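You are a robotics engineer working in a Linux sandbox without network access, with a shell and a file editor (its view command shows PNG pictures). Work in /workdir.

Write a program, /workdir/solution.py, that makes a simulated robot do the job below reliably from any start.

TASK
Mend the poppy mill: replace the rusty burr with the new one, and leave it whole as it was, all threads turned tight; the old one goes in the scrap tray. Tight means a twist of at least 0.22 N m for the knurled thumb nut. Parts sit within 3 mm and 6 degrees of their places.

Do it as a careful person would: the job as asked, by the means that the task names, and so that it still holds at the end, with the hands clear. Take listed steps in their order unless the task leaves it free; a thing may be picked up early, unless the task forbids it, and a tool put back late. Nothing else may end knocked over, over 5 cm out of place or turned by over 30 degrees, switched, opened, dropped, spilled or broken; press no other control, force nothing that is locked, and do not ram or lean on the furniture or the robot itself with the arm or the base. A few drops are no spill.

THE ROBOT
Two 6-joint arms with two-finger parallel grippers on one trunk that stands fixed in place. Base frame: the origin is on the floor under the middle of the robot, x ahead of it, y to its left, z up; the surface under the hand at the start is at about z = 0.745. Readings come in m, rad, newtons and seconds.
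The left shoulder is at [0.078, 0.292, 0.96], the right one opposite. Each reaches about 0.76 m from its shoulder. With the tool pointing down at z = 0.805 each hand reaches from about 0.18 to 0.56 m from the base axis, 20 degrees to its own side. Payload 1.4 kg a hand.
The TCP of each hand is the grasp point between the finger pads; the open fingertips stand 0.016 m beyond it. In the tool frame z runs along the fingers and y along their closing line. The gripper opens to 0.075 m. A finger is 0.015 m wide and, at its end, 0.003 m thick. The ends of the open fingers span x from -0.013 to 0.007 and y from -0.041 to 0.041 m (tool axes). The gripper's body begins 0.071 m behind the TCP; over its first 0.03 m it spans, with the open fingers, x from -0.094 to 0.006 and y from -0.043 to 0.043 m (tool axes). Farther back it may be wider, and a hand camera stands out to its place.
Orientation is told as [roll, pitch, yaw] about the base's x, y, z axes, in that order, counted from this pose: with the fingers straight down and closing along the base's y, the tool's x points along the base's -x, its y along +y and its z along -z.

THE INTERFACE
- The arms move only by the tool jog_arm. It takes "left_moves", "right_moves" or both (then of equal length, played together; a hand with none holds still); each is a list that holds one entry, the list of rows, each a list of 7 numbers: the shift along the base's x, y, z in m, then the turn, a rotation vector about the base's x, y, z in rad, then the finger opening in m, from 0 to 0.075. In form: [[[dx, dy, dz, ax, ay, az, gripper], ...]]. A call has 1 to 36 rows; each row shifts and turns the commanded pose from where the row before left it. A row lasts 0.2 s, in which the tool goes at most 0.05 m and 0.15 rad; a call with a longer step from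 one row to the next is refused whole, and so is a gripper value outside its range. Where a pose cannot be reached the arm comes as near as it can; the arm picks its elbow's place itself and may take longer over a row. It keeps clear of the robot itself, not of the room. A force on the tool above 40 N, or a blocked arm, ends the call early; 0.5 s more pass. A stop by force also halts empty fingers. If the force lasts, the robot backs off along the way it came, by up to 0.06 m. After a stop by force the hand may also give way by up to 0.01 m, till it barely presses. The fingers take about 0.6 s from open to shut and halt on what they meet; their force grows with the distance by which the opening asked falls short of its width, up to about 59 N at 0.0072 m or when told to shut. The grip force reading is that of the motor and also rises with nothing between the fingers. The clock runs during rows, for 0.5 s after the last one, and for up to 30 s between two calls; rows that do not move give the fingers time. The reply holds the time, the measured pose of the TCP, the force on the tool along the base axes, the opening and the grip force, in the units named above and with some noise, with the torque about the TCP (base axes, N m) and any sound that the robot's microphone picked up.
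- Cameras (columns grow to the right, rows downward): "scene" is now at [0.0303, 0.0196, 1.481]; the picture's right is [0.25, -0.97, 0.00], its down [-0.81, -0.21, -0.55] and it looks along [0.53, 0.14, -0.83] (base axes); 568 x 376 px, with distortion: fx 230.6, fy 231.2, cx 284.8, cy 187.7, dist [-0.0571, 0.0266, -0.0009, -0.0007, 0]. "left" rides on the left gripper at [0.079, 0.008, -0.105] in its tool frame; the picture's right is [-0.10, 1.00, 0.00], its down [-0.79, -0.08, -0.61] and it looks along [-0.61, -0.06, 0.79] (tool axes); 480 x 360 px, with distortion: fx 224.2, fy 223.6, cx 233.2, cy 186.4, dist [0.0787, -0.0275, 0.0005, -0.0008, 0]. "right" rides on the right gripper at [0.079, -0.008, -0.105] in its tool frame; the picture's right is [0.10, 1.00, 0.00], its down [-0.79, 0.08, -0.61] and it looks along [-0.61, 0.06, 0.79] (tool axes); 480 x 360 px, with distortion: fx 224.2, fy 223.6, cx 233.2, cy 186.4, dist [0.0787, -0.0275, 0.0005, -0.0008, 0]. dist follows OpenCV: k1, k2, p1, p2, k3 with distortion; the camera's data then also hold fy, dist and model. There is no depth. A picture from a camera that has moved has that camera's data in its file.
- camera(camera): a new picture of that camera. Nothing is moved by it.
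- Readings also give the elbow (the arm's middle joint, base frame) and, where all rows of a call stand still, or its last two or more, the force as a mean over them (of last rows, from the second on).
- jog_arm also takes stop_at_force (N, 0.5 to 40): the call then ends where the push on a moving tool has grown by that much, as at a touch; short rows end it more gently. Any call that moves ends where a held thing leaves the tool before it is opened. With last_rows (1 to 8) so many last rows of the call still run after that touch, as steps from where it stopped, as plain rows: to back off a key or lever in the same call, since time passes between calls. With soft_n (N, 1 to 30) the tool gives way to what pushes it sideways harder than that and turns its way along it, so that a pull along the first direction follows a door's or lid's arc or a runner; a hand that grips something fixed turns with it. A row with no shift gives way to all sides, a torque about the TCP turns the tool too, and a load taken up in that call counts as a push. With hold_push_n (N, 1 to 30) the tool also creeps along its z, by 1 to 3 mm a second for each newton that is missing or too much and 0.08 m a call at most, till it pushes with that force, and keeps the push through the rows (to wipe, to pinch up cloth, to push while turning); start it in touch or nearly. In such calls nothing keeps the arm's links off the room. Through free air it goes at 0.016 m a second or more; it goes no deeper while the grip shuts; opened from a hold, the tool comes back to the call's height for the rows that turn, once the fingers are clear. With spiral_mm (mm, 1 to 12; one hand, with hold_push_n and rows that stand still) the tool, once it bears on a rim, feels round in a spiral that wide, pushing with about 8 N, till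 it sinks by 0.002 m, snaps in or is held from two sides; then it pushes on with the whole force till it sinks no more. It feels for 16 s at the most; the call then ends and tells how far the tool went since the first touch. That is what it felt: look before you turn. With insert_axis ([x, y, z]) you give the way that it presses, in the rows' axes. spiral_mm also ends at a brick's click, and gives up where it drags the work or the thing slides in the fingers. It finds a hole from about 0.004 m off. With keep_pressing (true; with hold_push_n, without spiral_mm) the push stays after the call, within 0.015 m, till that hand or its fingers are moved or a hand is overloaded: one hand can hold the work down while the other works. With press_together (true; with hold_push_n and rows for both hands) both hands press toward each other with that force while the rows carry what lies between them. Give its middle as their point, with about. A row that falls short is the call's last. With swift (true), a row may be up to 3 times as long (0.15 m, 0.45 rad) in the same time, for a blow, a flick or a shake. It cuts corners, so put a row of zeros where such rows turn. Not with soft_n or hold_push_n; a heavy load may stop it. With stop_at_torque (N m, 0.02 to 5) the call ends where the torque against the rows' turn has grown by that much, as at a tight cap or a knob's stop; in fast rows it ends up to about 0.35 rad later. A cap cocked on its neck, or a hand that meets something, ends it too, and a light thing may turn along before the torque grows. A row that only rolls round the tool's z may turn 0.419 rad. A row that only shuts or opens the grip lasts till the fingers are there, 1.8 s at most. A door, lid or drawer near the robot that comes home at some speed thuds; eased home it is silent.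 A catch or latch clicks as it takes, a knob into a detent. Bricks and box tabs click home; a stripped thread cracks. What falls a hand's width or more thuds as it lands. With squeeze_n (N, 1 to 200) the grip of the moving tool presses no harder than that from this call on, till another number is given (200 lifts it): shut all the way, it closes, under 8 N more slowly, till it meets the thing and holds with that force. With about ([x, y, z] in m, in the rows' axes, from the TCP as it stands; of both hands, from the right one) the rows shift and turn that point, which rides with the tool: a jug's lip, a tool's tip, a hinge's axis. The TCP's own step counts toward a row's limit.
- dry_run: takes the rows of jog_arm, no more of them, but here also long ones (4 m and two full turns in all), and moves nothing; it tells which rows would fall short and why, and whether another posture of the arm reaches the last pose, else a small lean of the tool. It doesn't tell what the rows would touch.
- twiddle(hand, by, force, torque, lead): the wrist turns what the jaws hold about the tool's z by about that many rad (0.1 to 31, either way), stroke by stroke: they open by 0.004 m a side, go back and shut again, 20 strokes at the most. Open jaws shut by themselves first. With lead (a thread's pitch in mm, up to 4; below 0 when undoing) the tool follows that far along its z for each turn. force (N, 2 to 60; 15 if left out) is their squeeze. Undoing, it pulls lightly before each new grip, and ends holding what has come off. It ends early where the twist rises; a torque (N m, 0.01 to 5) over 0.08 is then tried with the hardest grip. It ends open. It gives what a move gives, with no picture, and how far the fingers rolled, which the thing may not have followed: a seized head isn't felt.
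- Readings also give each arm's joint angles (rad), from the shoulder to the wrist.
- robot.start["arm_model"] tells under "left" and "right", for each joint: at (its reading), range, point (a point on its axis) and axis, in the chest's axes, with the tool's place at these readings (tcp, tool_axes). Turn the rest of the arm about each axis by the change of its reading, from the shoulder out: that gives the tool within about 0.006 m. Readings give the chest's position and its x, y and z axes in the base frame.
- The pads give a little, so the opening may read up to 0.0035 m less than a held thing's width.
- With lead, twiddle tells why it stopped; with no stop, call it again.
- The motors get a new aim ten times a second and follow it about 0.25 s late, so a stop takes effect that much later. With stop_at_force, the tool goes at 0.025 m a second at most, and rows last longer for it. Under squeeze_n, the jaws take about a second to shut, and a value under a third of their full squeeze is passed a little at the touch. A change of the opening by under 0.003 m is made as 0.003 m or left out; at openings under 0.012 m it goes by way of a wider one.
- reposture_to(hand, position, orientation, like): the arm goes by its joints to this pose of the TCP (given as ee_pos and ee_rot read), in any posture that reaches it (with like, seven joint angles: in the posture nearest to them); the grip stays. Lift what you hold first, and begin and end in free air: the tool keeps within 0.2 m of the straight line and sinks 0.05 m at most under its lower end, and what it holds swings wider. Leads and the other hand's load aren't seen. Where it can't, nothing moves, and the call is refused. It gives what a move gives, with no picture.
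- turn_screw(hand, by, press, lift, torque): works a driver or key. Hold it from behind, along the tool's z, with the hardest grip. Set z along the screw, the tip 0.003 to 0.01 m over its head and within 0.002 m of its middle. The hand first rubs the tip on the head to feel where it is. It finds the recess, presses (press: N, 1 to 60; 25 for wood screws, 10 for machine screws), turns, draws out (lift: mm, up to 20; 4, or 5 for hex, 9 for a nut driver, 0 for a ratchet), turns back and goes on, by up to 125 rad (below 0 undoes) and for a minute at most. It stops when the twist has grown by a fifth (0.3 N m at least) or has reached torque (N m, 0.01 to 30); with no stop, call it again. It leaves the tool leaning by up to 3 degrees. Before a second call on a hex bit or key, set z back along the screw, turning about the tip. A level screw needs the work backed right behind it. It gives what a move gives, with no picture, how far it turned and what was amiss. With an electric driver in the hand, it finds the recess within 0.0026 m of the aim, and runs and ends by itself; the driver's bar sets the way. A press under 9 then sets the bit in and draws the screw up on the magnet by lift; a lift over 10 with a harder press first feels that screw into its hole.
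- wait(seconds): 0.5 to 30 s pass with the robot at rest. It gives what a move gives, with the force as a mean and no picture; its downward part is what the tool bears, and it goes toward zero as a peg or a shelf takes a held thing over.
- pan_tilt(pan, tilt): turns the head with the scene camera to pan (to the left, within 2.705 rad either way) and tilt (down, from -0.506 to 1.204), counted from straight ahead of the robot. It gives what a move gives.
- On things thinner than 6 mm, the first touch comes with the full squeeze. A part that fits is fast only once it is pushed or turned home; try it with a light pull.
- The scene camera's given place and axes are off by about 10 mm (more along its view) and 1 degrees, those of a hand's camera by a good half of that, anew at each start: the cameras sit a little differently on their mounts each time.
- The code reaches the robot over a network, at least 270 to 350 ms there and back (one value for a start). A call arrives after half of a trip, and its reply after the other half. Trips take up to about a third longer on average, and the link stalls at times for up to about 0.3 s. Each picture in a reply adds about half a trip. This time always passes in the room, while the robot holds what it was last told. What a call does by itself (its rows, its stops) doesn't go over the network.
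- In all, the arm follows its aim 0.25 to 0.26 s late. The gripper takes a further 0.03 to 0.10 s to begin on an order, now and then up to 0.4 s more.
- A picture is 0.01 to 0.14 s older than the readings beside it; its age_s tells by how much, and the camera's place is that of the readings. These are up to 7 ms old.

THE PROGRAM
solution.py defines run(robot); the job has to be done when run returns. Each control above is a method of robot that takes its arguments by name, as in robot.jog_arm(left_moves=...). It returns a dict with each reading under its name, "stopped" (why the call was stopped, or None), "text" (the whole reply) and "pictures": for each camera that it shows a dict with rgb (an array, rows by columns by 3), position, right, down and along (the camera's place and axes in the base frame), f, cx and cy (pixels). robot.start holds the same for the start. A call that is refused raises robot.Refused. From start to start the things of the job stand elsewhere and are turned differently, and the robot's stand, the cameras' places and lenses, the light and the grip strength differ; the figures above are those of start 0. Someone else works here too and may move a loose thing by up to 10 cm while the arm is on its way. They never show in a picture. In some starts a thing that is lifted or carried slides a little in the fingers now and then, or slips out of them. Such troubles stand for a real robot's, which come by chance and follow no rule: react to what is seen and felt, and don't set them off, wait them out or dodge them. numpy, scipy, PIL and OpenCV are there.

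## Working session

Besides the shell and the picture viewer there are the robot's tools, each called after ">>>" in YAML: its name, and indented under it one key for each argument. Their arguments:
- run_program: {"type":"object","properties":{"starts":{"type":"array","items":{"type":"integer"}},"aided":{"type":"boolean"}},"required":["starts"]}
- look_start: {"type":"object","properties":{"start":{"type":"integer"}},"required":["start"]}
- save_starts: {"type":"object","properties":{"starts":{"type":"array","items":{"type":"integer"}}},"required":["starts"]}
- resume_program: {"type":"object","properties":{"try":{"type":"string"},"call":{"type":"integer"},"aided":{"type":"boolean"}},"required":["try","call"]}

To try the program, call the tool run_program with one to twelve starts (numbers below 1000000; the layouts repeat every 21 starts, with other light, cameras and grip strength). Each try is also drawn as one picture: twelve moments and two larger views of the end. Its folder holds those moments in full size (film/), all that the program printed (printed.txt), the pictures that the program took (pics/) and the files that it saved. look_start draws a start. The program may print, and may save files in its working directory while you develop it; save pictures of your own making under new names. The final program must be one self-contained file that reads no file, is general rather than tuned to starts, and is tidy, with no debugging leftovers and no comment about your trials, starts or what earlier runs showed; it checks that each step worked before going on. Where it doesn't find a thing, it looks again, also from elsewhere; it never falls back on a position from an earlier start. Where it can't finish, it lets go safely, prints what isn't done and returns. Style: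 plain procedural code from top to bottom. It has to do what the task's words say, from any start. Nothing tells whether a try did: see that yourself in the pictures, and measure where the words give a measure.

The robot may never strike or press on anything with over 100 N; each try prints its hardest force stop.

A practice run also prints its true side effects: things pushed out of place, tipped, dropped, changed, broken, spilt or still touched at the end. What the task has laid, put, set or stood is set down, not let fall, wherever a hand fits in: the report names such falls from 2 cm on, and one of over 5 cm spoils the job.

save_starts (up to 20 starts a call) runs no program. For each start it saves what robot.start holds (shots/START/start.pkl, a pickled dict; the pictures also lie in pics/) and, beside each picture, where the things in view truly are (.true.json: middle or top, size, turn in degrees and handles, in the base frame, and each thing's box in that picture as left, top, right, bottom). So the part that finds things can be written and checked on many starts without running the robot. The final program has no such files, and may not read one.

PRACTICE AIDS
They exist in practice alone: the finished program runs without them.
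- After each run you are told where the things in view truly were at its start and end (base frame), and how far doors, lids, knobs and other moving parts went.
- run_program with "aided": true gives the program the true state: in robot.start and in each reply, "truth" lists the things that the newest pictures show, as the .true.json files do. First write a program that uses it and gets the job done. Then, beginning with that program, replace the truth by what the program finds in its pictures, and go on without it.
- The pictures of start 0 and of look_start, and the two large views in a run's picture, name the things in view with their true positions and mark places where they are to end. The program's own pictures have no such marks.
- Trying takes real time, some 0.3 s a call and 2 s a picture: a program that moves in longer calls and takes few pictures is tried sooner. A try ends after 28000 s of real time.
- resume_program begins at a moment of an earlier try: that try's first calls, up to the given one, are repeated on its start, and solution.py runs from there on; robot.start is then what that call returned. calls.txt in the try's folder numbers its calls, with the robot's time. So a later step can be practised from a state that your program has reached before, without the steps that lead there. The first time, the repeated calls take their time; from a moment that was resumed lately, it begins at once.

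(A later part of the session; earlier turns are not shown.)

>>> run_program:
  starts: [2,3,6,7,12,15,17,10,11,13,14,16]
  aided: true

```text
start 2: the program ran to its end; ended at 307 s after 160 calls; force stops 0; side effects: none; picture: runs/034_start2/film.png
truly, at the start (base frame, m): poppy mill foot middle [0.309, 0.133, 0.821], turned -77.0 degrees; new burr middle [0.524, 0.298, 0.757], turned -91.0 degrees; dark runner middle [0.309, 0.132, 0.809], turned -77.0 degrees; brass hopper middle [0.309, 0.132, 0.837], turned -77.0 degrees; mill crank middle [0.317, 0.1, 0.868], turned -77.0 degrees; knurled thumb nut middle [0.309, 0.133, 0.88], turned -77.0 degrees; axle cap middle [0.309, 0.133, 0.896], turned -77.0 degrees; rusty burr middle [0.309, 0.132, 0.793], turned -77.0 degrees; scrap top [0.498, -0.144, 0.749], turned -95.0 degrees; serviette middle [0.544, -0.413, 0.766], its own corners [[0.512, -0.391, 0.746], [0.521, -0.497, 0.746], [0.634, -0.413, 0.757], [0.534, -0.316, 0.746]], 22% lying open; scrap tray middle [0.498, -0.144, 0.756], turned -95.0 degrees; spares board middle [0.524, 0.298, 0.75], turned -91.0 degrees
truly, at the end (base frame, m): poppy mill foot middle [0.309, 0.132, 0.821], turned -77.0 degrees; new burr middle [0.524, 0.298, 0.757], turned -91.0 degrees; dark runner middle [0.31, 0.133, 0.809], turned -77.0 degrees; brass hopper middle [0.31, 0.132, 0.837], turned -77.0 degrees; mill crank middle [0.318, 0.099, 0.868], turned -77.0 degrees; thrust collar middle [0.296, 0.315, 0.751], turned -40.0 degrees; knurled thumb nut middle [0.354, 0.254, 0.752], turned 90.0 degrees; axle cap middle [0.273, 0.257, 0.753], turned -55.0 degrees; rusty burr middle [0.309, 0.132, 0.793], turned -77.0 degrees; scrap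 top [0.498, -0.144, 0.749], turned -95.0 degrees; serviette middle [0.544, -0.413, 0.766], its own corners [[0.512, -0.391, 0.746], [0.521, -0.497, 0.746], [0.634, -0.413, 0.757], [0.534, -0.316, 0.746]], 22% lying open; spares board middle [0.524, 0.298, 0.75], turned -91.0 degrees
116 Trouble: the hopper slipped out of the fingers.
124 Trouble: the left arm was stopped.
132 Trouble: the left arm was stopped.
140 Trouble: the left arm was stopped.
148 Trouble: the left arm was stopped.
156 Trouble: the left arm was stopped.
156 Not done: taking off the hopper, taking off the runner, taking off the rusty burr, putting the rusty burr in the scrap tray, putting on the new burr, putting on the runner, putting on the hopper, putting on the collar, putting on the nut, turning the nut tight, putting on the cap, checking the mill.
calls 160 t 307.4 real 846

start 3: the program ran to its end; ended at 490 s after 266 calls; force stops 0; side effects: none; picture: runs/034_start3/film.png
truly, at the start (base frame, m): poppy mill foot middle [0.486, 0.23, 0.821], turned -114.0 degrees; new burr middle [0.553, 0.46, 0.757], turned 147.0 degrees; dark runner middle [0.486, 0.23, 0.809], turned -114.0 degrees; brass hopper middle [0.486, 0.23, 0.837], turned -114.0 degrees; mill crank middle [0.473, 0.199, 0.868], turned -114.0 degrees; thrust collar middle [0.486, 0.23, 0.867], turned -114.0 degrees; knurled thumb nut middle [0.486, 0.23, 0.88], turned -114.0 degrees; axle cap middle [0.486, 0.23, 0.896], turned -114.0 degrees; rusty burr middle [0.486, 0.23, 0.793], turned -114.0 degrees; scrap top [0.496, -0.053, 0.749], turned -81.0 degrees; serviette middle [0.544, -0.313, 0.766], its own corners [[0.512, -0.291, 0.746], [0.521, -0.397, 0.746], [0.634, -0.313, 0.757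], [0.534, -0.216, 0.746]], 22% lying open; scrap tray middle [0.496, -0.053, 0.756], turned -81.0 degrees; spares board middle [0.528, 0.442, 0.75], turned -105.0 degrees
truly, at the end (base frame, m): poppy mill foot middle [0.486, 0.23, 0.821], turned -114.0 degrees; new burr middle [0.207, 0.092, 0.751], turned 28.0 degrees; dark runner middle [0.385, 0.386, 0.755], turned -90.0 degrees; brass hopper middle [0.263, 0.289, 0.769], turned 48.0 degrees; mill crank middle [0.286, 0.314, 0.8], turned 48.0 degrees; thrust collar middle [0.383, 0.308, 0.751], turned -103.0 degrees; knurled thumb nut middle [0.304, 0.212, 0.752], turned 29.0 degrees; axle cap middle [0.365, 0.251, 0.753], turned -113.0 degrees; rusty burr middle [0.495, -0.055, 0.755], turned 170.0 degrees; scrap top [0.496, -0.053, 0.749], turned -81.0 degrees; spares board middle [0.528, 0.443, 0.75], turned -105.0 degrees; serviette middle [0.544, -0.313, 0.766], its own corners [[0.512, -0.291, 0.746], [0.521, -0.397, 0.746], [0.634, -0.313, 0.757], [0.534, -0.216, 0.746]], 22% lying open
225 Trouble: the new burr slipped out of the fingers.
238 Trouble: the new burr is out of reach.
244 Trouble: the new burr is out of reach.
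250 Trouble: the new burr is out of reach.
256 Trouble: the new burr is out of reach.
262 Trouble: the new burr is out of reach.
262 Not done: putting on the new burr, putting on the runner, putting on the hopper, putting on the collar, putting on the nut, turning the nut tight, putting on the cap, checking the mill.
calls 266 t 489.4 real 1228

start 6: the program ran to its end; ended at 901 s after 534 calls; force stops 0; side effects: none; picture: runs/034_start6/film.png
truly, at the start (base frame, m): poppy mill foot middle [0.473, 0.162, 0.821], turned -121.0 degrees; new burr middle [0.507, 0.335, 0.757], turned 135.0 degrees; dark runner middle [0.473, 0.162, 0.809], turned -121.0 degrees; brass hopper middle [0.473, 0.162, 0.837], turned -121.0 degrees; mill crank middle [0.456, 0.134, 0.868], turned -121.0 degrees; thrust collar middle [0.473, 0.162, 0.867], turned -121.0 degrees; knurled thumb nut middle [0.473, 0.162, 0.88], turned -121.0 degrees; axle cap middle [0.473, 0.162, 0.896], turned -121.0 degrees; rusty burr middle [0.473, 0.162, 0.793], turned -121.0 degrees; scrap top [0.501, -0.065, 0.749], turned -74.0 degrees; scrap tray middle [0.501, -0.065, 0.756], turned -74.0 degrees
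truly, at the end (base frame, m): poppy mill foot middle [0.473, 0.162, 0.821], turned -121.0 degrees; new burr middle [0.473, 0.163, 0.793], turned 60.0 degrees; dark runner middle [0.473, 0.163, 0.809], turned -120.0 degrees; brass hopper middle [0.473, 0.162, 0.837], turned -120.0 degrees; mill crank middle [0.455, 0.134, 0.868], turned -122.0 degrees; thrust collar middle [0.474, 0.162, 0.867], turned -131.0 degrees; knurled thumb nut middle [0.473, 0.162, 0.88], turned -52.0 degrees; axle cap middle [0.473, 0.162, 0.896], turned -118.0 degrees; rusty burr middle [0.501, -0.066, 0.755], turned -174.0 degrees; scrap top [0.501, -0.065, 0.749], turned -74.0 degrees; spares board middle [0.522, 0.336, 0.75], turned -89.0 degrees; serviette middle [0.544, -0.363, 0.766], its own corners [[0.512, -0.341, 0.746], [0.52, -0.448, 0.746], [0.634, -0.363, 0.757], [0.534, -0.266, 0.746]], 22% lying open
534 The mill is mended and the rusty burr is in the scrap tray.
calls 534 t 900.7 real 2253

start 7: the program ran to its end; ended at 864 s after 477 calls; force stops 0; side effects: none; picture: runs/034_start7/film.png
truly, at the start (base frame, m): poppy mill foot middle [0.38, 0.061, 0.821], turned -102.0 degrees; new burr middle [0.552, 0.265, 0.757], turned 34.0 degrees; dark runner middle [0.38, 0.061, 0.809], turned -102.0 degrees; brass hopper middle [0.38, 0.061, 0.837], turned -102.0 degrees; mill crank middle [0.373, 0.029, 0.868], turned -102.0 degrees; thrust collar middle [0.38, 0.061, 0.867], turned -102.0 degrees; knurled thumb nut middle [0.38, 0.061, 0.88], turned -102.0 degrees; axle cap middle [0.38, 0.061, 0.896], turned -102.0 degrees; rusty burr middle [0.38, 0.061, 0.793], turned -102.0 degrees; scrap top [0.545, -0.127, 0.749], turned -98.0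 degrees; spares board middle [0.528, 0.271, 0.75], turned -113.0 degrees; scrap tray middle [0.545, -0.127, 0.756], turned -98.0 degrees
truly, at the end (base frame, m): poppy mill foot middle [0.38, 0.061, 0.821], turned -102.0 degrees; new burr middle [0.38, 0.062, 0.793], turned -103.0 degrees; dark runner middle [0.38, 0.062, 0.809], turned -100.0 degrees; brass hopper middle [0.379, 0.061, 0.837], turned -99.0 degrees; mill crank middle [0.373, 0.029, 0.868], turned -101.0 degrees; thrust collar middle [0.38, 0.061, 0.867], turned -104.0 degrees; knurled thumb nut middle [0.38, 0.061, 0.88], turned -15.0 degrees; axle cap middle [0.38, 0.061, 0.896], turned -104.0 degrees; rusty burr middle [0.547, -0.129, 0.755], turned 167.0 degrees; scrap top [0.545, -0.127, 0.749], turned -98.0 degrees; serviette middle [0.544, -0.413, 0.766], its own corners [[0.512, -0.391, 0.746], [0.52, -0.498, 0.746], [0.634, -0.413, 0.757], [0.534, -0.316, 0.746]], 22% lying open; spares board middle [0.528, 0.271, 0.75], turned -113.0 degrees; blue shorts middle [0.589, 0.625, 0.78], its own corners (two of the hem, then the upper outer ends) [[0.548, 0.633, 0.746], [0.56, 0.534, 0.746], [0.671, 0.524, 0.75], [0.702, 0.653, 0.748]], the middle of its top edge [0.618, 0.561, 0.746], 18% lying open
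477 The mill is mended and the rusty burr is in the scrap tray.
calls 477 t 863.9 real 2347

start 12: the program ran to its end; ended at 1082 s after 664 calls; force stops 0; side effects: none; picture: runs/034_start12/film.png
truly, at the start (base frame, m): poppy mill foot middle [0.44, -0.034, 0.821], turned -52.0 degrees; new burr middle [0.54, 0.156, 0.757], turned -119.0 degrees; dark runner middle [0.44, -0.034, 0.809], turned -52.0 degrees; brass hopper middle [0.44, -0.034, 0.837], turned -52.0 degrees; mill crank middle [0.461, -0.06, 0.868], turned -52.0 degrees; thrust collar middle [0.44, -0.034, 0.867], turned -52.0 degrees; knurled thumb nut middle [0.44, -0.034, 0.88], turned -52.0 degrees; axle cap middle [0.44, -0.034, 0.896], turned -52.0 degrees; rusty burr middle [0.44, -0.034, 0.793], turned -52.0 degrees; scrap top [0.558, -0.236, 0.749], turned -73.0 degrees; scrap tray middle [0.558, -0.236, 0.756], turned -73.0 degrees; spares board middle [0.527, 0.182, 0.75], turned -99.0 degrees; serviette middle [0.544, -0.513, 0.766], its own corners [[0.512, -0.491, 0.746], [0.52, -0.598, 0.746], [0.634, -0.513, 0.757], [0.534, -0.416, 0.746]], 22% lying open
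truly, at the end (base frame, m): poppy mill foot middle [0.438, -0.033, 0.821], turned -54.0 degrees; new burr middle [0.438, -0.034, 0.793], turned 126.0 degrees; dark runner middle [0.438, -0.034, 0.809], turned -55.0 degrees; brass hopper middle [0.438, -0.033, 0.842], turned -36.0 degrees; mill crank middle [0.463, -0.054, 0.874], turned -39.0 degrees; thrust collar middle [0.438, -0.033, 0.872], turned -96.0 degrees; knurled thumb nut middle [0.438, -0.033, 0.885], turned 60.0 degrees; axle cap middle [0.339, 0.048, 0.753], turned -72.0 degrees; rusty burr middle [0.56, -0.238, 0.755], turned 164.0 degrees; scrap top [0.558, -0.236, 0.749], turned -73.0 degrees; serviette middle [0.544, -0.513, 0.766], its own corners [[0.512, -0.491, 0.746], [0.52, -0.598, 0.746], [0.634, -0.513, 0.757], [0.534, -0.416, 0.746]], 22% lying open; blue shorts middle [0.589, 0.525, 0.78], its own corners (two of the hem, then the upper outer ends) [[0.548, 0.533, 0.746], [0.56, 0.434, 0.746], [0.671, 0.424, 0.75], [0.702, 0.553, 0.748]], the middle of its top edge [0.618, 0.461, 0.746], 18% lying open
155 Trouble: the nut is not between the fingers.
212 Trouble: the nut does not come loose.
528 Trouble: the left arm was stopped.
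598 Trouble: the nut is not between the fingers.
628 Trouble: the nut binds too high up.
634 Trouble: the crank cannot be made out.
640 Trouble: the crank cannot be made out.
646 Trouble: the crank cannot be made out.
660 Trouble: the nut binds too high up.
660 Not done: turning the nut tight, putting on the cap, checking the mill.
calls 664 t 1081.5 real 2590

start 15: the program ran to its end; ended at 1123 s after 687 calls; force stops 0; side effects: none; picture: runs/034_start15/film.png
truly, at the start (base frame, m): poppy mill foot middle [0.47, 0.065, 0.821], turned -33.0 degrees; new burr middle [0.503, 0.317, 0.757], turned 102.0 degrees; dark runner middle [0.47, 0.065, 0.809], turned -33.0 degrees; brass hopper middle [0.47, 0.065, 0.837], turned -33.0 degrees; mill crank middle [0.498, 0.046, 0.868], turned -33.0 degrees; thrust collar middle [0.47, 0.065, 0.867], turned -33.0 degrees; knurled thumb nut middle [0.47, 0.065, 0.88], turned -33.0 degrees; axle cap middle [0.47, 0.065, 0.896], turned -33.0 degrees; rusty burr middle [0.47, 0.065, 0.793], turned -33.0 degrees; scrap top [0.544, -0.132, 0.749], turned -89.0 degrees; scrap tray middle [0.544, -0.132, 0.756], turned -89.0 degrees; spares board middle [0.52, 0.341, 0.75], turned -80.0 degrees; blue shorts middle [0.589, 0.625, 0.78], its own corners (two of the hem, then the upper outer ends) [[0.548, 0.633, 0.746], [0.56, 0.534, 0.746], [0.671, 0.524, 0.75], [0.702, 0.653, 0.748]], the middle of its top edge [0.618, 0.561, 0.746], 18% lying open
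truly, at the end (base frame, m): poppy mill foot middle [0.47, 0.065, 0.821], turned -33.0 degrees; new burr middle [0.47, 0.065, 0.793], turned -33.0 degrees; dark runner middle [0.47, 0.065, 0.809], turned -33.0 degrees; brass hopper middle [0.469, 0.065, 0.837], turned -34.0 degrees; mill crank middle [0.496, 0.046, 0.868], turned -36.0 degrees; thrust collar middle [0.469, 0.065, 0.867], turned -54.0 degrees; knurled thumb nut middle [0.47, 0.065, 0.88], turned 35.0 degrees; axle cap middle [0.47, 0.065, 0.896], turned -37.0 degrees; rusty burr middle [0.545, -0.133, 0.755], turned -102.0 degrees; scrap top [0.544, -0.132, 0.749], turned -89.0 degrees; serviette middle [0.544, -0.413, 0.766], its own corners [[0.512, -0.391, 0.746], [0.52, -0.498, 0.746], [0.634, -0.413, 0.757], [0.534, -0.316, 0.746]], 22% lying open; spares board middle [0.523, 0.346, 0.75], turned -77.0 degrees; blue shorts middle [0.589, 0.625, 0.78], its own corners (two of the hem, then the upper outer ends) [[0.548, 0.633, 0.746], [0.56, 0.534, 0.746], [0.671, 0.524, 0.75], [0.702, 0.653, 0.748]], the middle of its top edge [0.618, 0.561, 0.746], 18% lying open
687 The mill is mended and the rusty burr is in the scrap tray.
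calls 687 t 1122.3 real 3078

start 17: the program ran to its end; ended at 1147 s after 698 calls; force stops 0; side effects: none; picture: runs/034_start17/film.png
truly, at the start (base frame, m): poppy mill foot middle [0.522, 0.173, 0.821], turned -101.0 degrees; new burr middle [0.563, 0.379, 0.757], turned -42.0 degrees; dark runner middle [0.522, 0.173, 0.809], turned -101.0 degrees; brass hopper middle [0.522, 0.173, 0.837], turned -101.0 degrees; mill crank middle [0.516, 0.14, 0.868], turned -101.0 degrees; thrust collar middle [0.522, 0.173, 0.867], turned -101.0 degrees; knurled thumb nut middle [0.522, 0.173, 0.88], turned -101.0 degrees; axle cap middle [0.522, 0.173, 0.896], turned -101.0 degrees; rusty burr middle [0.522, 0.173, 0.793], turned -101.0 degrees; scrap top [0.564, -0.051, 0.749], turned -115.0 degrees; serviette middle [0.594, -0.363, 0.766], its own corners [[0.562, -0.341, 0.746], [0.571, -0.447, 0.746], [0.684, -0.363, 0.757], [0.584, -0.266, 0.746]], 22% lying open; scrap tray middle [0.564, -0.051, 0.756], turned -115.0 degrees; spares board middle [0.576, 0.382, 0.75], turned -58.0 degrees
truly, at the end (base frame, m): poppy mill foot middle [0.522, 0.173, 0.821], turned -101.0 degrees; new burr middle [0.522, 0.173, 0.793], turned -99.0 degrees; dark runner middle [0.523, 0.173, 0.809], turned -87.0 degrees; brass hopper middle [0.523, 0.173, 0.837], turned -85.0 degrees; mill crank middle [0.525, 0.14, 0.868], turned -86.0 degrees; thrust collar middle [0.523, 0.174, 0.867], turned -147.0 degrees; knurled thumb nut middle [0.522, 0.173, 0.88], turned -126.0 degrees; axle cap middle [0.522, 0.173, 0.896], turned -99.0 degrees; rusty burr middle [0.569, -0.052, 0.755], turned -169.0 degrees; scrap top [0.564, -0.051, 0.749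], turned -115.0 degrees; serviette middle [0.594, -0.363, 0.766], its own corners [[0.562, -0.341, 0.746], [0.571, -0.447, 0.746], [0.684, -0.363, 0.757], [0.584, -0.266, 0.746]], 22% lying open; spares board middle [0.562, 0.38, 0.75], turned -64.0 degrees
276 Trouble: the new burr slipped out of the fingers.
303 Trouble: the left arm was stopped.
305 Trouble: the left arm was stopped.
343 Trouble: the new burr slipped out of the fingers.
698 The mill is mended and the rusty burr is in the scrap tray.
calls 698 t 1147.1 real 2796

start 10: the program ran to its end; ended at 866 s after 484 calls; force stops 0; side effects: none; picture: runs/034_start10/film.png
truly, at the start (base frame, m): poppy mill foot middle [0.479, 0.128, 0.821], turned -87.0 degrees; new burr middle [0.593, 0.325, 0.757], turned -95.0 degrees; dark runner middle [0.479, 0.128, 0.809], turned -87.0 degrees; brass hopper middle [0.479, 0.128, 0.837], turned -87.0 degrees; mill crank middle [0.481, 0.095, 0.868], turned -87.0 degrees; thrust collar middle [0.479, 0.128, 0.867], turned -87.0 degrees; knurled thumb nut middle [0.479, 0.128, 0.88], turned -87.0 degrees; axle cap middle [0.479, 0.128, 0.896], turned -87.0 degrees; rusty burr middle [0.479, 0.128, 0.793], turned -87.0 degrees; scrap top [0.615, -0.152, 0.749], turned -63.0 degrees
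truly, at the end (base frame, m): poppy mill foot middle [0.479, 0.128, 0.821], turned -87.0 degrees; new burr middle [0.479, 0.128, 0.793], turned -87.0 degrees; dark runner middle [0.479, 0.129, 0.809], turned -87.0 degrees; brass hopper middle [0.479, 0.129, 0.837], turned -86.0 degrees; mill crank middle [0.48, 0.095, 0.868], turned -88.0 degrees; thrust collar middle [0.479, 0.129, 0.867], turned -90.0 degrees; knurled thumb nut middle [0.479, 0.128, 0.88], turned -17.0 degrees; axle cap middle [0.479, 0.128, 0.896], turned -88.0 degrees; rusty burr middle [0.615, -0.156, 0.755], turned -150.0 degrees; scrap top [0.615, -0.152, 0.749], turned -63.0 degrees; serviette middle [0.594, -0.413, 0.766], its own corners [[0.562, -0.391, 0.746], [0.57, -0.498, 0.746], [0.684, -0.413, 0.757], [0.584, -0.316, 0.746]], 22% lying open; spares board middle [0.593, 0.325, 0.75], turned -95.0 degrees
484 The mill is mended and the rusty burr is in the scrap tray.
calls 484 t 866.3 real 2338

start 11: the program ran to its end; ended at 592 s after 315 calls; force stops 0; side effects: none; picture: runs/034_start11/film.png
truly, at the start (base frame, m): poppy mill foot middle [0.453, 0.112, 0.821], turned -26.0 degrees; new burr middle [0.549, 0.317, 0.757], turned -103.0 degrees; dark runner middle [0.453, 0.112, 0.809], turned -26.0 degrees; brass hopper middle [0.453, 0.112, 0.837], turned -26.0 degrees; mill crank middle [0.483, 0.097, 0.868], turned -26.0 degrees; thrust collar middle [0.453, 0.112, 0.867], turned -26.0 degrees; knurled thumb nut middle [0.453, 0.112, 0.88], turned -26.0 degrees; axle cap middle [0.453, 0.112, 0.896], turned -26.0 degrees; rusty burr middle [0.453, 0.112, 0.793], turned -26.0 degrees; scrap top [0.582, -0.133, 0.749], turned -67.0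 degrees; spares board middle [0.549, 0.317, 0.75], turned -103.0 degrees; scrap tray middle [0.582, -0.133, 0.756], turned -67.0 degrees
truly, at the end (base frame, m): poppy mill foot middle [0.453, 0.113, 0.821], turned -26.0 degrees; new burr middle [0.549, 0.317, 0.757], turned -103.0 degrees; dark runner middle [0.369, 0.402, 0.767], turned 20.0 degrees; brass hopper middle [0.294, 0.282, 0.769], turned 85.0 degrees; mill crank middle [0.297, 0.316, 0.8], turned 85.0 degrees; thrust collar middle [0.274, 0.184, 0.751], turned -26.0 degrees; knurled thumb nut middle [0.378, 0.23, 0.752], turned 137.0 degrees; axle cap middle [0.338, 0.167, 0.753], turned -26.0 degrees; rusty burr middle [0.369, 0.402, 0.751], turned 19.0 degrees; scrap top [0.582, -0.133, 0.749], turned -67.0 degrees; serviette middle [0.544, -0.413, 0.766], its own corners [[0.512, -0.391, 0.746], [0.521, -0.497, 0.746], [0.634, -0.413, 0.757], [0.534, -0.316, 0.746]], 22% lying open; spares board middle [0.549, 0.317, 0.75], turned -103.0 degrees; blue shorts middle [0.589, 0.625, 0.78], its own corners (two of the hem, then the upper outer ends) [[0.548, 0.633, 0.746], [0.56, 0.534, 0.746], [0.671, 0.525, 0.75], [0.702, 0.653, 0.748]], the middle of its top edge [0.617, 0.561, 0.746], 18% lying open
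177 Trouble: the rusty burr cannot be gripped.
204 Trouble: the rusty burr cannot be gripped.
229 Trouble: the rusty burr cannot be gripped.
257 Trouble: the rusty burr cannot be gripped.
285 Trouble: the rusty burr cannot be gripped.
311 Trouble: the rusty burr cannot be gripped.
311 Not done: taking off the rusty burr, putting the rusty burr in the scrap tray, putting on the new burr, putting on the runner, putting on the hopper, putting on the collar, putting on the nut, turning the nut tight, putting on the cap, checking the mill.
calls 315 t 592.0 real 1230

start 13: the program ran to its end; ended at 906 s after 527 calls; force stops 0; side effects: none; picture: runs/034_start13/film.png
truly, at the start (base frame, m): poppy mill foot middle [0.439, 0.184, 0.821], turned -108.0 degrees; new burr middle [0.601, 0.443, 0.757], turned -92.0 degrees; dark runner middle [0.439, 0.184, 0.809], turned -108.0 degrees; brass hopper middle [0.439, 0.184, 0.837], turned -108.0 degrees; mill crank middle [0.428, 0.152, 0.868], turned -108.0 degrees; knurled thumb nut middle [0.439, 0.184, 0.88], turned -108.0 degrees; axle cap middle [0.439, 0.184, 0.896], turned -108.0 degrees; rusty burr middle [0.439, 0.184, 0.793], turned -108.0 degrees; scrap top [0.605, -0.048, 0.749], turned -88.0 degrees; serviette middle [0.594, -0.313, 0.766], its own corners [[0.562, -0.291, 0.746], [0.571, -0.397, 0.746], [0.684, -0.313, 0.757], [0.584, -0.216, 0.746]], 22% lying open; scrap tray middle [0.605, -0.048, 0.756], turned -88.0 degrees; spares board middle [0.601, 0.443, 0.75], turned -92.0 degrees
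truly, at the end (base frame, m): poppy mill foot middle [0.439, 0.184, 0.821], turned -108.0 degrees; new burr middle [0.438, 0.184, 0.793], turned -109.0 degrees; dark runner middle [0.439, 0.184, 0.809], turned -106.0 degrees; brass hopper middle [0.438, 0.184, 0.837], turned -106.0 degrees; mill crank middle [0.428, 0.152, 0.868], turned -108.0 degrees; thrust collar middle [0.439, 0.184, 0.867], turned -119.0 degrees; knurled thumb nut middle [0.439, 0.184, 0.88], turned -29.0 degrees; axle cap middle [0.439, 0.184, 0.896], turned -107.0 degrees; rusty burr middle [0.606, -0.049, 0.755], turned 165.0 degrees; scrap top [0.605, -0.048, 0.749], turned -88.0 degrees; serviette middle [0.594, -0.313, 0.766], its own corners [[0.562, -0.291, 0.746], [0.571, -0.397, 0.746], [0.684, -0.313, 0.757], [0.584, -0.216, 0.746]], 22% lying open; spares board middle [0.601, 0.443, 0.75], turned -92.0 degrees
276 Trouble: the runner slipped out of the fingers.
527 The mill is mended and the rusty burr is in the scrap tray.
calls 527 t 905.9 real 2447

start 14: the program ran to its end; ended at 851 s after 479 calls; force stops 0; side effects: none; picture: runs/034_start14/film.png
truly, at the start (base frame, m): poppy mill foot middle [0.49, 0.184, 0.821], turned -61.0 degrees; new burr middle [0.492, 0.394, 0.757], turned -36.0 degrees; dark runner middle [0.49, 0.184, 0.809], turned -61.0 degrees; brass hopper middle [0.49, 0.184, 0.837], turned -61.0 degrees; mill crank middle [0.506, 0.155, 0.868], turned -61.0 degrees; thrust collar middle [0.49, 0.184, 0.867], turned -61.0 degrees; knurled thumb nut middle [0.49, 0.184, 0.88], turned -61.0 degrees; axle cap middle [0.49, 0.184, 0.896], turned -61.0 degrees; rusty burr middle [0.49, 0.184, 0.793], turned -61.0 degrees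; scrap top [0.543, -0.052, 0.749], turned -106.0 degrees; spares board middle [0.517, 0.388, 0.75], turned -88.0 degrees; scrap tray middle [0.543, -0.052, 0.756], turned -106.0 degrees; serviette middle [0.544, -0.313, 0.766], its own corners [[0.512, -0.291, 0.746], [0.52, -0.398, 0.746], [0.634, -0.313, 0.757], [0.534, -0.216, 0.746]], 22% lying open
truly, at the end (base frame, m): poppy mill foot middle [0.49, 0.184, 0.821], turned -61.0 degrees; new burr middle [0.49, 0.185, 0.793], turned -62.0 degrees; dark runner middle [0.49, 0.185, 0.809], turned -61.0 degrees; brass hopper middle [0.49, 0.185, 0.837], turned -61.0 degrees; mill crank middle [0.505, 0.155, 0.868], turned -64.0 degrees; thrust collar middle [0.49, 0.185, 0.867], turned -69.0 degrees; knurled thumb nut middle [0.49, 0.184, 0.88], turned 18.0 degrees; axle cap middle [0.49, 0.184, 0.896], turned -58.0 degrees; rusty burr middle [0.547, -0.053, 0.755], turned -136.0 degrees; scrap top [0.543, -0.052, 0.749], turned -106.0 degrees; spares board middle [0.514, 0.388, 0.75], turned -88.0 degrees; serviette middle [0.544, -0.313, 0.766], its own corners [[0.512, -0.291, 0.746], [0.52, -0.398, 0.746], [0.634, -0.313, 0.757], [0.534, -0.216, 0.746]], 22% lying open
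479 The mill is mended and the rusty burr is in the scrap tray.
calls 479 t 851.2 real 2296

start 16: the program ran to its end; ended at 922 s after 507 calls; force stops 0; side effects: none; picture: runs/034_start16/film.png
truly, at the start (base frame, m): poppy mill foot middle [0.453, 0.112, 0.821], turned -82.0 degrees; new burr middle [0.519, 0.317, 0.757], turned 3.0 degrees; dark runner middle [0.453, 0.112, 0.809], turned -82.0 degrees; brass hopper middle [0.453, 0.112, 0.837], turned -82.0 degrees; mill crank middle [0.457, 0.079, 0.868], turned -82.0 degrees; thrust collar middle [0.453, 0.112, 0.867], turned -82.0 degrees; knurled thumb nut middle [0.453, 0.112, 0.88], turned -82.0 degrees; axle cap middle [0.453, 0.112, 0.896], turned -82.0 degrees; rusty burr middle [0.453, 0.112, 0.793], turned -82.0 degrees; scrap top [0.5, -0.057, 0.749], turned -77.0 degrees; serviette middle [0.544, -0.413, 0.766], its own corners [[0.512, -0.391, 0.746], [0.521, -0.497, 0.746], [0.634, -0.413, 0.757], [0.534, -0.316, 0.746]], 22% lying open; scrap tray middle [0.5, -0.057, 0.756], turned -77.0 degrees; spares board middle [0.517, 0.33, 0.75], turned -100.0 degrees
truly, at the end (base frame, m): poppy mill foot middle [0.452, 0.112, 0.821], turned -82.0 degrees; new burr middle [0.452, 0.112, 0.793], turned -80.0 degrees; dark runner middle [0.452, 0.113, 0.809], turned -79.0 degrees; brass hopper middle [0.452, 0.113, 0.837], turned -79.0 degrees; mill crank middle [0.458, 0.08, 0.868], turned -81.0 degrees; thrust collar middle [0.453, 0.113, 0.867], turned -93.0 degrees; knurled thumb nut middle [0.452, 0.112, 0.88], turned 3.0 degrees; axle cap middle [0.452, 0.112, 0.896], turned -82.0 degrees; rusty burr middle [0.503, -0.057, 0.755], turned -126.0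 degrees; scrap top [0.5, -0.057, 0.749], turned -77.0 degrees; serviette middle [0.544, -0.413, 0.766], its own corners [[0.512, -0.391, 0.746], [0.521, -0.497, 0.746], [0.634, -0.413, 0.757], [0.534, -0.316, 0.746]], 22% lying open; spares board middle [0.517, 0.33, 0.75], turned -100.0 degrees; blue shorts middle [0.589, 0.625, 0.78], its own corners (two of the hem, then the upper outer ends) [[0.548, 0.633, 0.746], [0.56, 0.534, 0.746], [0.671, 0.525, 0.75], [0.702, 0.653, 0.748]], the middle of its top edge [0.617, 0.561, 0.746], 18% lying open
144 Trouble: the runner slipped out of the fingers.
162 Trouble: the runner slipped out of the fingers.
507 The mill is mended and the rusty burr is in the scrap tray.
calls 507 t 922.3 real 2390
```

```bash
cd /workdir; python slips.py 034; awk '$1>=108 && $1<=126' runs/034_start2/log.txt | cut -c1-220
```

```text
034_start13 276 runner hand=[258.  53. 202.] stopped in row 5 (left hand): the held thing left the tool; the commanded pose is now the measured one
      true [257.  70.  10.] tilt 0
034_start16 144 runner hand=[452. 111. 157.] stopped in row 7 (left hand): the held thing left the tool; the commanded pose is now the measured one
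      true [453. 113.  64.] tilt 0
034_start16 162 runner hand=[454. 114. 183.] stopped in row 10 (left hand): the held thing left the tool; the commanded pose is now the measured one
      true [452. 112.  64.] tilt 0
034_start17 276 new burr hand=[556. 388. 202.] stopped in row 8 (left hand): the held thing left the tool; the commanded pose is now the measured one
      true [572. 358.  12.] tilt 0
034_start17 343 new burr hand=[395. 462.  37.] stopped in row 16 (left hand): the held thing left the tool; the commanded pose is now the measured one
      true [388. 467.   6.] tilt 0
034_start2 116 hopper hand=[308. 127. 156.] stopped in row 6 (left hand): the held thing left the tool; the commanded pose is now the measured one
      true [310. 132.  92.] tilt 0
034_start3 225 new burr hand=[293. 113. 174.] stopped in row 4 (left hand): the held thing left the tool; the commanded pose is now the measured one
      true [298. 116.   6.] tilt 0
108 228 fingers 0.046 p=[-17.2 184.2 10.2] yaw=104 w=45.6
109 229 drive p=[-16.2 184.4 41.9] yaw=104 w=45.6 miss [1.1 0.2 1.7] 
109 229 > find_on_table left collar
110 229 table True share=0.84 n=70 d=[-0.4 -1.2 -0.7][0.1 0. 0.] sweep=1.00 | collar [-17.8 185.9 6.] yaw=36.3 ERR=[-4.8 2.9 -0.] true -40,0
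110 229 === step 4
110 229 > take_off hopper
110 229 > pull_off hopper
110 229 > grip_on_mill hopper
111 236 drive p=[1.4 -0.7 120.7] yaw=-74 w=74.5 miss [1.4 -0.7 -2.2] 
112 236 mill True share=0.88 n=218 d=[1. -1.4 -0.7][-0. -0.1 0.1] sweep=0.76 | 
113 238 drive p=[0.4 -0.1 92.9] yaw=-74 w=74.5 miss [0.4 -0.1 -0.1] 
113 238 nudge miss [0.4 -0.1 -0.1]
114 240 fingers 0.0 p=[0.3 0.4 93.1] yaw=-74 w=54.1
114 240 grasp True w=54.1
114 240 > loosen hopper
115 242 drive push -4 p=[-0.5 2.1 104.1] yaw=-74 w=54.1 miss [0.6 1.2 4.8] z=79.0 F=-6.7
116 244 !! stopped in row 6 (left hand): the held thing left the tool; the commanded pose is now the measured one
116 244 EXC Trouble('the hopper slipped out of the fingers')
116 244 EXC Trouble('the hopper slipped out of the fingers')
116 PRINT Trouble: the hopper slipped out of the fingers.
116 244 > recover
116 244 > empty_hand left
117 245 fingers 0.062 p=[0.4 -0.2 147.5] yaw=-74 w=61.6
118 248 drive p=[-96.8 313.8 219.7] yaw=34 w=61.6 miss [1.7 -1. -0.3] 
118 248 > empty_hand right
119 250 fingers 0.075 p=[-100.9 -623.8 219.3] yaw=-34 w=75.0
120 251 drive p=[-99.7 -624.7 216.6] yaw=-35 w=75.0 miss [-1.3 0.5 -3.4] 
120 251 > find_mill
121 253 drive p=[-87.5 60.6 221.7] yaw=-27 w=61.6 miss [0.2 0.5 1.7] 
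121 253 > find_on_table left mill
122 253 mill True share=0.75 n=217 d=[0.4 -0. 0.1][-0.1 -0.1 0.1] sweep=0.82 | 
122 253 > find_on_axle hopper
123 255 !! left hand out of reach, approached as far as the arm can: row 2 (row 2: the arm would meet the robot's body; short by 0.006 m and 0.035 rad)
124 256 EXC Trouble('the left arm was stopped')
124 256 EXC Trouble('the left arm was stopped')
124 PRINT Trouble: the left arm was stopped.
124 256 > recover
124 256 > empty_hand left
125 257 fingers 0.062 p=[-126.9 81.8 214.8] yaw=-27 w=61.6
126 260 drive p=[-101.1 312.8 216.4] yaw=34 w=61.6 miss [-2.7 -2. -3.6] 
126 260 > empty_hand right
```

```bash
cd /workdir && awk '$1>=128 && $1<=178' runs/034_start11/log.txt | cut -c1-200
```

```text
128 269 held True share=0.80 n=96 d=[0.2 0.3 0.1][2.6 2.4 -0.] hold [4.6 0.3 25.6] lean 11.7
128 269 mill True share=0.99 n=156 d=[-3.9 1.6 -3.5][0.3 0.6 0.] sweep=0.97 | hopper [3.2 -1.7 187.9] yaw=-25.9 tilt=[1.9 -2.2] ERR=[1.2 -0.7 -1.1] true -26,1
128 269 > park hopper [324. 159. 0.]
128 269 > set_down left [280. 280. 0.] 1.480
129 275 drive p=[-148.6 175.8 38.6] yaw=85 w=54.0 miss [2. -0.9 0.6] z=12.6 
130 277 drive push 2.5 p=[-146.6 175.9 27.] yaw=85 w=54.0 miss [2.1 -0.6 0.9] z=1.0 F=4.2
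131 278 drive push 7 p=[-146.8 176.2 26.9] yaw=85 w=54.0 miss [-0.2 0.3 -0.1] z=0.9 F=0.2
132 278 spy hopper [-146.5 176.9 24.4] yaw=84.6 tilt=[-0.4 0.3] ERR=[12.5 6.9 0.4] true 85,2 mill yaw -26.0
133 280 fingers 0.0 p=[-146.7 176.2 26.9] yaw=85 w=54.0
134 281 fingers 0.075 p=[-146.7 176.2 26.9] yaw=85 w=75.1
135 283 drive p=[-143.4 175.9 83.] yaw=85 w=75.1 miss [3.3 -0.2 3.1] 
135 283 > find_on_table left hopper
136 283 table True share=0.81 n=127 d=[-3.9 -0.9 0.][0.1 0.1 0.3] sweep=0.69 | hopper [-148.9 176.5 23.5] yaw=84.7 ERR=[10.1 6.5 -0.5] true 85,0
136 283 === step 5
136 283 > take_off runner
136 283 > pull_off runner
136 283 > grip_on_mill runner
137 287 drive p=[-1.3 -0.5 93.7] yaw=67 w=75.1 miss [-1.3 -0.5 -2.8] 
138 287 mill True share=0.82 n=184 d=[0.2 -2.4 -0.7][0.1 0. 0.1] sweep=0.92 | 
138 287 yaw 0.7854180037975311 runner [0. 0. 64.] yaw=-28.5 ERR=[1. 0. -0.] true -26,0
139 290 drive p=[1. 1.1 66.9] yaw=67 w=75.1 miss [1. 1.1 0.4] 
140 291 creep [0. 0. 0. 3. -8. 0.] p=[-0.5 2. 67.5] yaw=67 w=75.1
141 292 creep [0. 0. 0. -4. -12. 0.] p=[-0.1 0.5 68.6] yaw=67 w=75.1
142 294 creep [0. 6. 0. -5. -0. 0.] p=[0.5 1. 68.3] yaw=67 w=75.1
143 295 creep [0. 6. 0. -3. -7. 0.] p=[1.1 0.8 68.] yaw=67 w=75.1
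144 296 creep [0. 6. 0. 0. -7. 0.] p=[-0. 0.6 65.4] yaw=67 w=75.1
144 296 nudge miss [-0. 0.6 -1.1]
145 298 fingers 0.0 p=[0.7 -0.3 63.3] yaw=67 w=53.3
145 298 grasp True w=53.3
145 298 > loosen runner
146 300 drive push -4 p=[0. -0.3 69.] yaw=68 w=53.3 miss [1. -0.9 -0.2] z=59.7 F=-7.3
147 303 drive p=[-1.1 1.9 158.2] yaw=67 w=53.3 miss [-1.1 1.9 -12.1] z=148.9 
148 304 drive push -3 p=[-1.5 -0.9 166.7] yaw=67 w=53.3 miss [-1.5 -0.9 -3.6] z=157.4 F=-7.7
149 304 held True share=0.78 n=65 d=[0.9 1.8 1.1][-0. 0. -0.] hold [-4.9 -0.1 6.9] lean -21.3
149 304 mill True share=0.82 n=72 d=[-2.8 -0.3 -0.8][-0.1 0.5 0.] sweep=0.95 | runner [0. -1. 168.8] yaw=-29.2 tilt=[0.5 0.] ERR=[0. 0. 1.8] true -27,1
149 304 > park runner [324. 159. 0.]
149 304 > set_down left [360. 400. 0.] 1.980
150 309 drive p=[-73.2 297.2 18.7] yaw=113 w=53.3 miss [-3.6 1.7 -1.5] z=10.5 
151 311 drive push 2.5 p=[-67.7 294. 18.5] yaw=114 w=53.3 miss [1. -1.7 10.1] z=10.2 F=9.5
152 313 drive push 7 p=[-68.2 295. 18.5] yaw=114 w=53.3 miss [-0.6 1.1 0.1] z=10.3 F=4.9
153 313 spy runner [-69. 297. 20.3] yaw=17.7 tilt=[-0.7 1.] ERR=[15. 7. -1.7] true 20,0 mill yaw -26.0
154 315 fingers 0.0 p=[-68.3 294.5 19.3] yaw=114 w=53.3
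155 317 fingers 0.075 p=[-68.3 294.2 19.4] yaw=114 w=75.1
156 318 drive p=[-66.8 294.9 49.8] yaw=114 w=75.1 miss [1.5 0.7 -1.1] 
156 318 > find_on_table left runner
157 318 table False share=0.91 n=80 d=[-2.5 -1.1 9.4][0.2 -0.2 0.1] sweep=0.93 | runner [-68.8 296.9 10.] yaw=17.8 ERR=[15.2 6.9 -12.] true 20,0
158 323 drive p=[-195.4 277.6 212.1] yaw=19 w=75.1 miss [1.3 1.7 2.1] 
159 323 table True share=0.91 n=91 d=[2. -0.9 3.3][0.1 -0.6 0.1] sweep=0.95 | runner [-68.6 295.5 10.] yaw=17.8 ERR=[15.4 5.5 -12.] true 20,0
159 323 === step 6
159 323 > take_off rusty burr
159 323 > pull_off rusty burr
159 323 > grip_on_mill rusty burr
160 328 drive p=[-1. -0.5 83.] yaw=67 w=75.1 miss [-1. -0.5 -0.4] 
161 328 mill True share=0.73 n=209 d=[0.7 -1. -0.7][0. 0.1 0.1] sweep=0.91 | 
161 328 yaw 0.5137985646724701 rusty burr [0. 0. 48.] yaw=-28.2 ERR=[84. -290. 42.] true 19,0
162 331 drive p=[-0.2 0.1 53.4] yaw=67 w=75.1 miss [-0.2 0.1 -0.1] 
162 331 nudge miss [-0.2 0.1 -0.1]
163 332 fingers 0.0 p=[0.8 -0.1 53.9] yaw=67 w=35.9
164 334 fingers 0.075 p=[0.7 -0. 53.9] yaw=67 w=74.7
164 334 grasp False w=74.7
165 337 drive p=[-1.5 0.7 81.] yaw=67 w=74.7 miss [-1.5 0.7 -2.5] 
166 337 mill True share=0.73 n=209 d=[0.4 0.2 -0.][0. -0. 0.2] sweep=0.91 | 
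166 337 yaw 0.4600829631090165 rusty burr [0. 0. 48.] yaw=-28.1 ERR=[83. -290. 42.] true 19,0
167 339 drive p=[0.7 -1. 55.2] yaw=67 w=74.7 miss [0.7 -1. 1.7] 
168 341 creep [0. 3. 0. 0. 5. 0.] p=[0.6 -1. 55.1] yaw=67 w=74.7
169 342 creep [0. 3. 0. 0. 5. 0.] p=[0.7 -1.3 54.8] yaw=67 w=74.7
170 343 creep [0. 2. 0. 3. 7. 0.] p=[-0.3 0.1 53.1] yaw=67 w=74.7
170 343 nudge miss [-0.3 0.1 -0.4]
171 344 fingers 0.0 p=[0.6 -0.2 53.5] yaw=67 w=35.9
172 346 fingers 0.075 p=[0.4 -0.1 53.5] yaw=67 w=74.7
172 346 grasp False w=74.7
173 349 drive p=[1. 0.3 83.2] yaw=67 w=74.7 miss [1. 0.3 -0.3] 
174 349 mill True share=0.72 n=209 d=[0. 0.4 -0.][-0. -0. -0.1] sweep=0.91 | 
174 349 yaw 0.4457554419835408 rusty burr [0. 0. 48.] yaw=-28.8 ERR=[84. -290. 42.] true 19,0
175 352 drive p=[-0.8 -0.4 53.7] yaw=67 w=74.7 miss [-0.8 -0.4 0.2] 
175 352 nudge miss [-0.8 -0.4 0.2]
176 354 fingers 0.0 p=[0.2 -0.8 54.5] yaw=67 w=35.9
177 355 fingers 0.075 p=[-0.1 -1.1 54.5] yaw=67 w=74.7
177 355 grasp False w=74.7
177 355 EXC Trouble('the rusty burr cannot be gripped')
177 355 EXC Trouble('the rusty burr cannot be gripped')
177 355 EXC Trouble('the rusty burr cannot be gripped')
177 PRINT Trouble: the rusty burr cannot be gripped.
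177 355 > recover
177 355 > empty_hand left
178 356 fingers 0.0747 p=[-0.1 -1.2 54.5] yaw=67 w=74.7
```

```bash
cd /workdir && awk '$1>=214 && $1<=240' runs/034_start3/log.txt | cut -c1-200; python jumps.py 034
```

```text
214 401 fingers 0.075 p=[-181.2 -118.3 12.4] yaw=-91 w=75.0
215 403 drive p=[-180.9 -118.1 45.3] yaw=-91 w=75.0 miss [0.3 0.2 2.4] 
215 403 > find_on_table left new burr
216 403 table True share=0.91 n=90 d=[1.2 -0.5 1.6][-0.4 0.2 0.1] sweep=0.96 | new burr [-181. -118.5 6.] yaw=-143.5 ERR=[1. -2.5 -0.] true 32,0
216 403 > pick_up left new burr 
217 410 drive p=[-181.6 -117.6 39.9] yaw=60 w=75.0 miss [-0.6 1. -2.1] 
217 410 > find_on_table left new burr
218 410 table True share=1.00 n=80 d=[-1.3 0.2 0.5][0.1 -0.1 -0.] sweep=0.98 | new burr [-182.2 -118.5 6.] yaw=-143.5 ERR=[-0.2 -2.5 -0.] true 32,0
218 410 yaw 0.9015588263670604 new burr [-182.2 -118.5 6.] yaw=-146.9 ERR=[-0.2 -2.5 -0.] true 32,0
218 410 > reach_down left [320. 122. 12.] 
219 412 drive p=[-181.3 -119.1 15.7] yaw=60 w=75.0 miss [-2.6 0.7 -0.8] 
220 413 creep [0. 0. 0. -12. 0. 0.] p=[-179.1 -119. 16.] yaw=60 w=75.0
220 413 nudge miss [-0.5 0.7 -0.5]
221 414 creep [0. 17. 0. 0. 0. 0.] p=[-178.5 -119.6 15.2] yaw=60 w=75.0
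222 415 creep [0. 14. 0. 0. 0. 0.] p=[-180.9 -118.7 11.5] yaw=60 w=75.0
223 417 fingers 0.0 p=[-181.2 -118.8 12.1] yaw=60 w=52.7
223 417 grasp True w=52.7
224 418 drive p=[-182.4 -117.4 26.5] yaw=60 w=52.7 miss [-0.6 0.8 0.4] z=14.4 
224 418 > thread_on new burr 1.525
225 420 !! stopped in row 4 (left hand): the held thing left the tool; the commanded pose is now the measured one
225 420 EXC Trouble('the new burr slipped out of the fingers')
225 420 EXC Trouble('the new burr slipped out of the fingers')
225 PRINT Trouble: the new burr slipped out of the fingers.
225 420 > recover
225 420 > empty_hand left
226 421 fingers 0.062 p=[-193. -116.3 164.3] yaw=60 w=62.3
227 425 drive p=[-261. 228.7 219.1] yaw=35 w=62.3 miss [1.5 -0.6 -0.9] 
227 425 > empty_hand right
228 426 fingers 0.0747 p=[-263.5 -708.4 221.4] yaw=-34 w=74.7
229 427 drive p=[-261.6 -711.4 214.7] yaw=-34 w=74.7 miss [0.9 -0.7 -5.3] 
229 427 > find_mill
230 430 drive p=[-111.7 31.1 216.8] yaw=-8 w=62.3 miss [-0.2 -2.7 -3.2] 
230 430 > find_on_table left mill
231 430 mill True share=0.84 n=195 d=[-1. 0.1 0.][0.1 0.2 -0.] sweep=0.96 | 
231 430 > find_fallen new burr
232 432 drive p=[-279.2 -29.7 210.9] yaw=-35 w=62.3 miss [0.4 -1. 0.9] 
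233 432 table True share=0.96 n=91 d=[4.5 -1.1 3.6][-0.2 -0.2 0.] sweep=0.95 | new burr [-190.2 -116.1 6.] yaw=-146.8 ERR=[-2.2 -2.1 -0.] true 30,0
234 436 drive p=[-262.6 229.4 217.2] yaw=34 w=62.3 miss [-0.1 0.1 -2.8] 
234 436 > put_on new burr
234 436 > fetch new burr 1.525 -0.349
234 436 > pick_up left new burr 
235 440 drive p=[-191.2 -116. 42.4] yaw=57 w=75.0 miss [-1. 0.1 0.4] 
235 440 > find_on_table left new burr
236 440 table False sweep=0.23 | new burr [-190.2 -116.1 6.] yaw=-146.8 ERR=[88.8 21.9 -0.] true 28,0
237 444 drive p=[-275.4 -30. 210.3] yaw=-35 w=75.0 miss [0.8 -0.4 0.3] 
238 444 table True share=0.92 n=92 d=[-89.8 -25.2 2.][-0.3 -0.2 0.] sweep=0.97 | new burr [-280.8 -140. 6.] yaw=-146.8 ERR=[-1.8 -2. -0.] true 28,0
238 444 yaw 0.9306773220499357 new burr [-280.8 -140. 6.] yaw=-151.9 ERR=[-1.8 -2. -0.] true 28,0
238 444 > pick_up left new burr 
238 444 EXC Trouble('the new burr is out of reach')
238 444 EXC Trouble('the new burr is out of reach')
238 PRINT Trouble: the new burr is out of reach.
238 444 > recover
238 444 > empty_hand left
239 446 fingers 0.075 p=[-274.9 -29.7 208.9] yaw=-35 w=75.0
240 449 drive p=[-263.3 230.4 217.7] yaw=34 w=75.0 miss [-0.8 1.1 -2.3] 
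240 449 > empty_hand right
034_start15 spares board 213 -> 219 [520. 341. 750.] [3. 5. 0.] nearest hand 0.04
034_start17 spares board 313 -> 327 [576. 382. 750.] [-13.  -3.   0.] nearest hand 0.019
```

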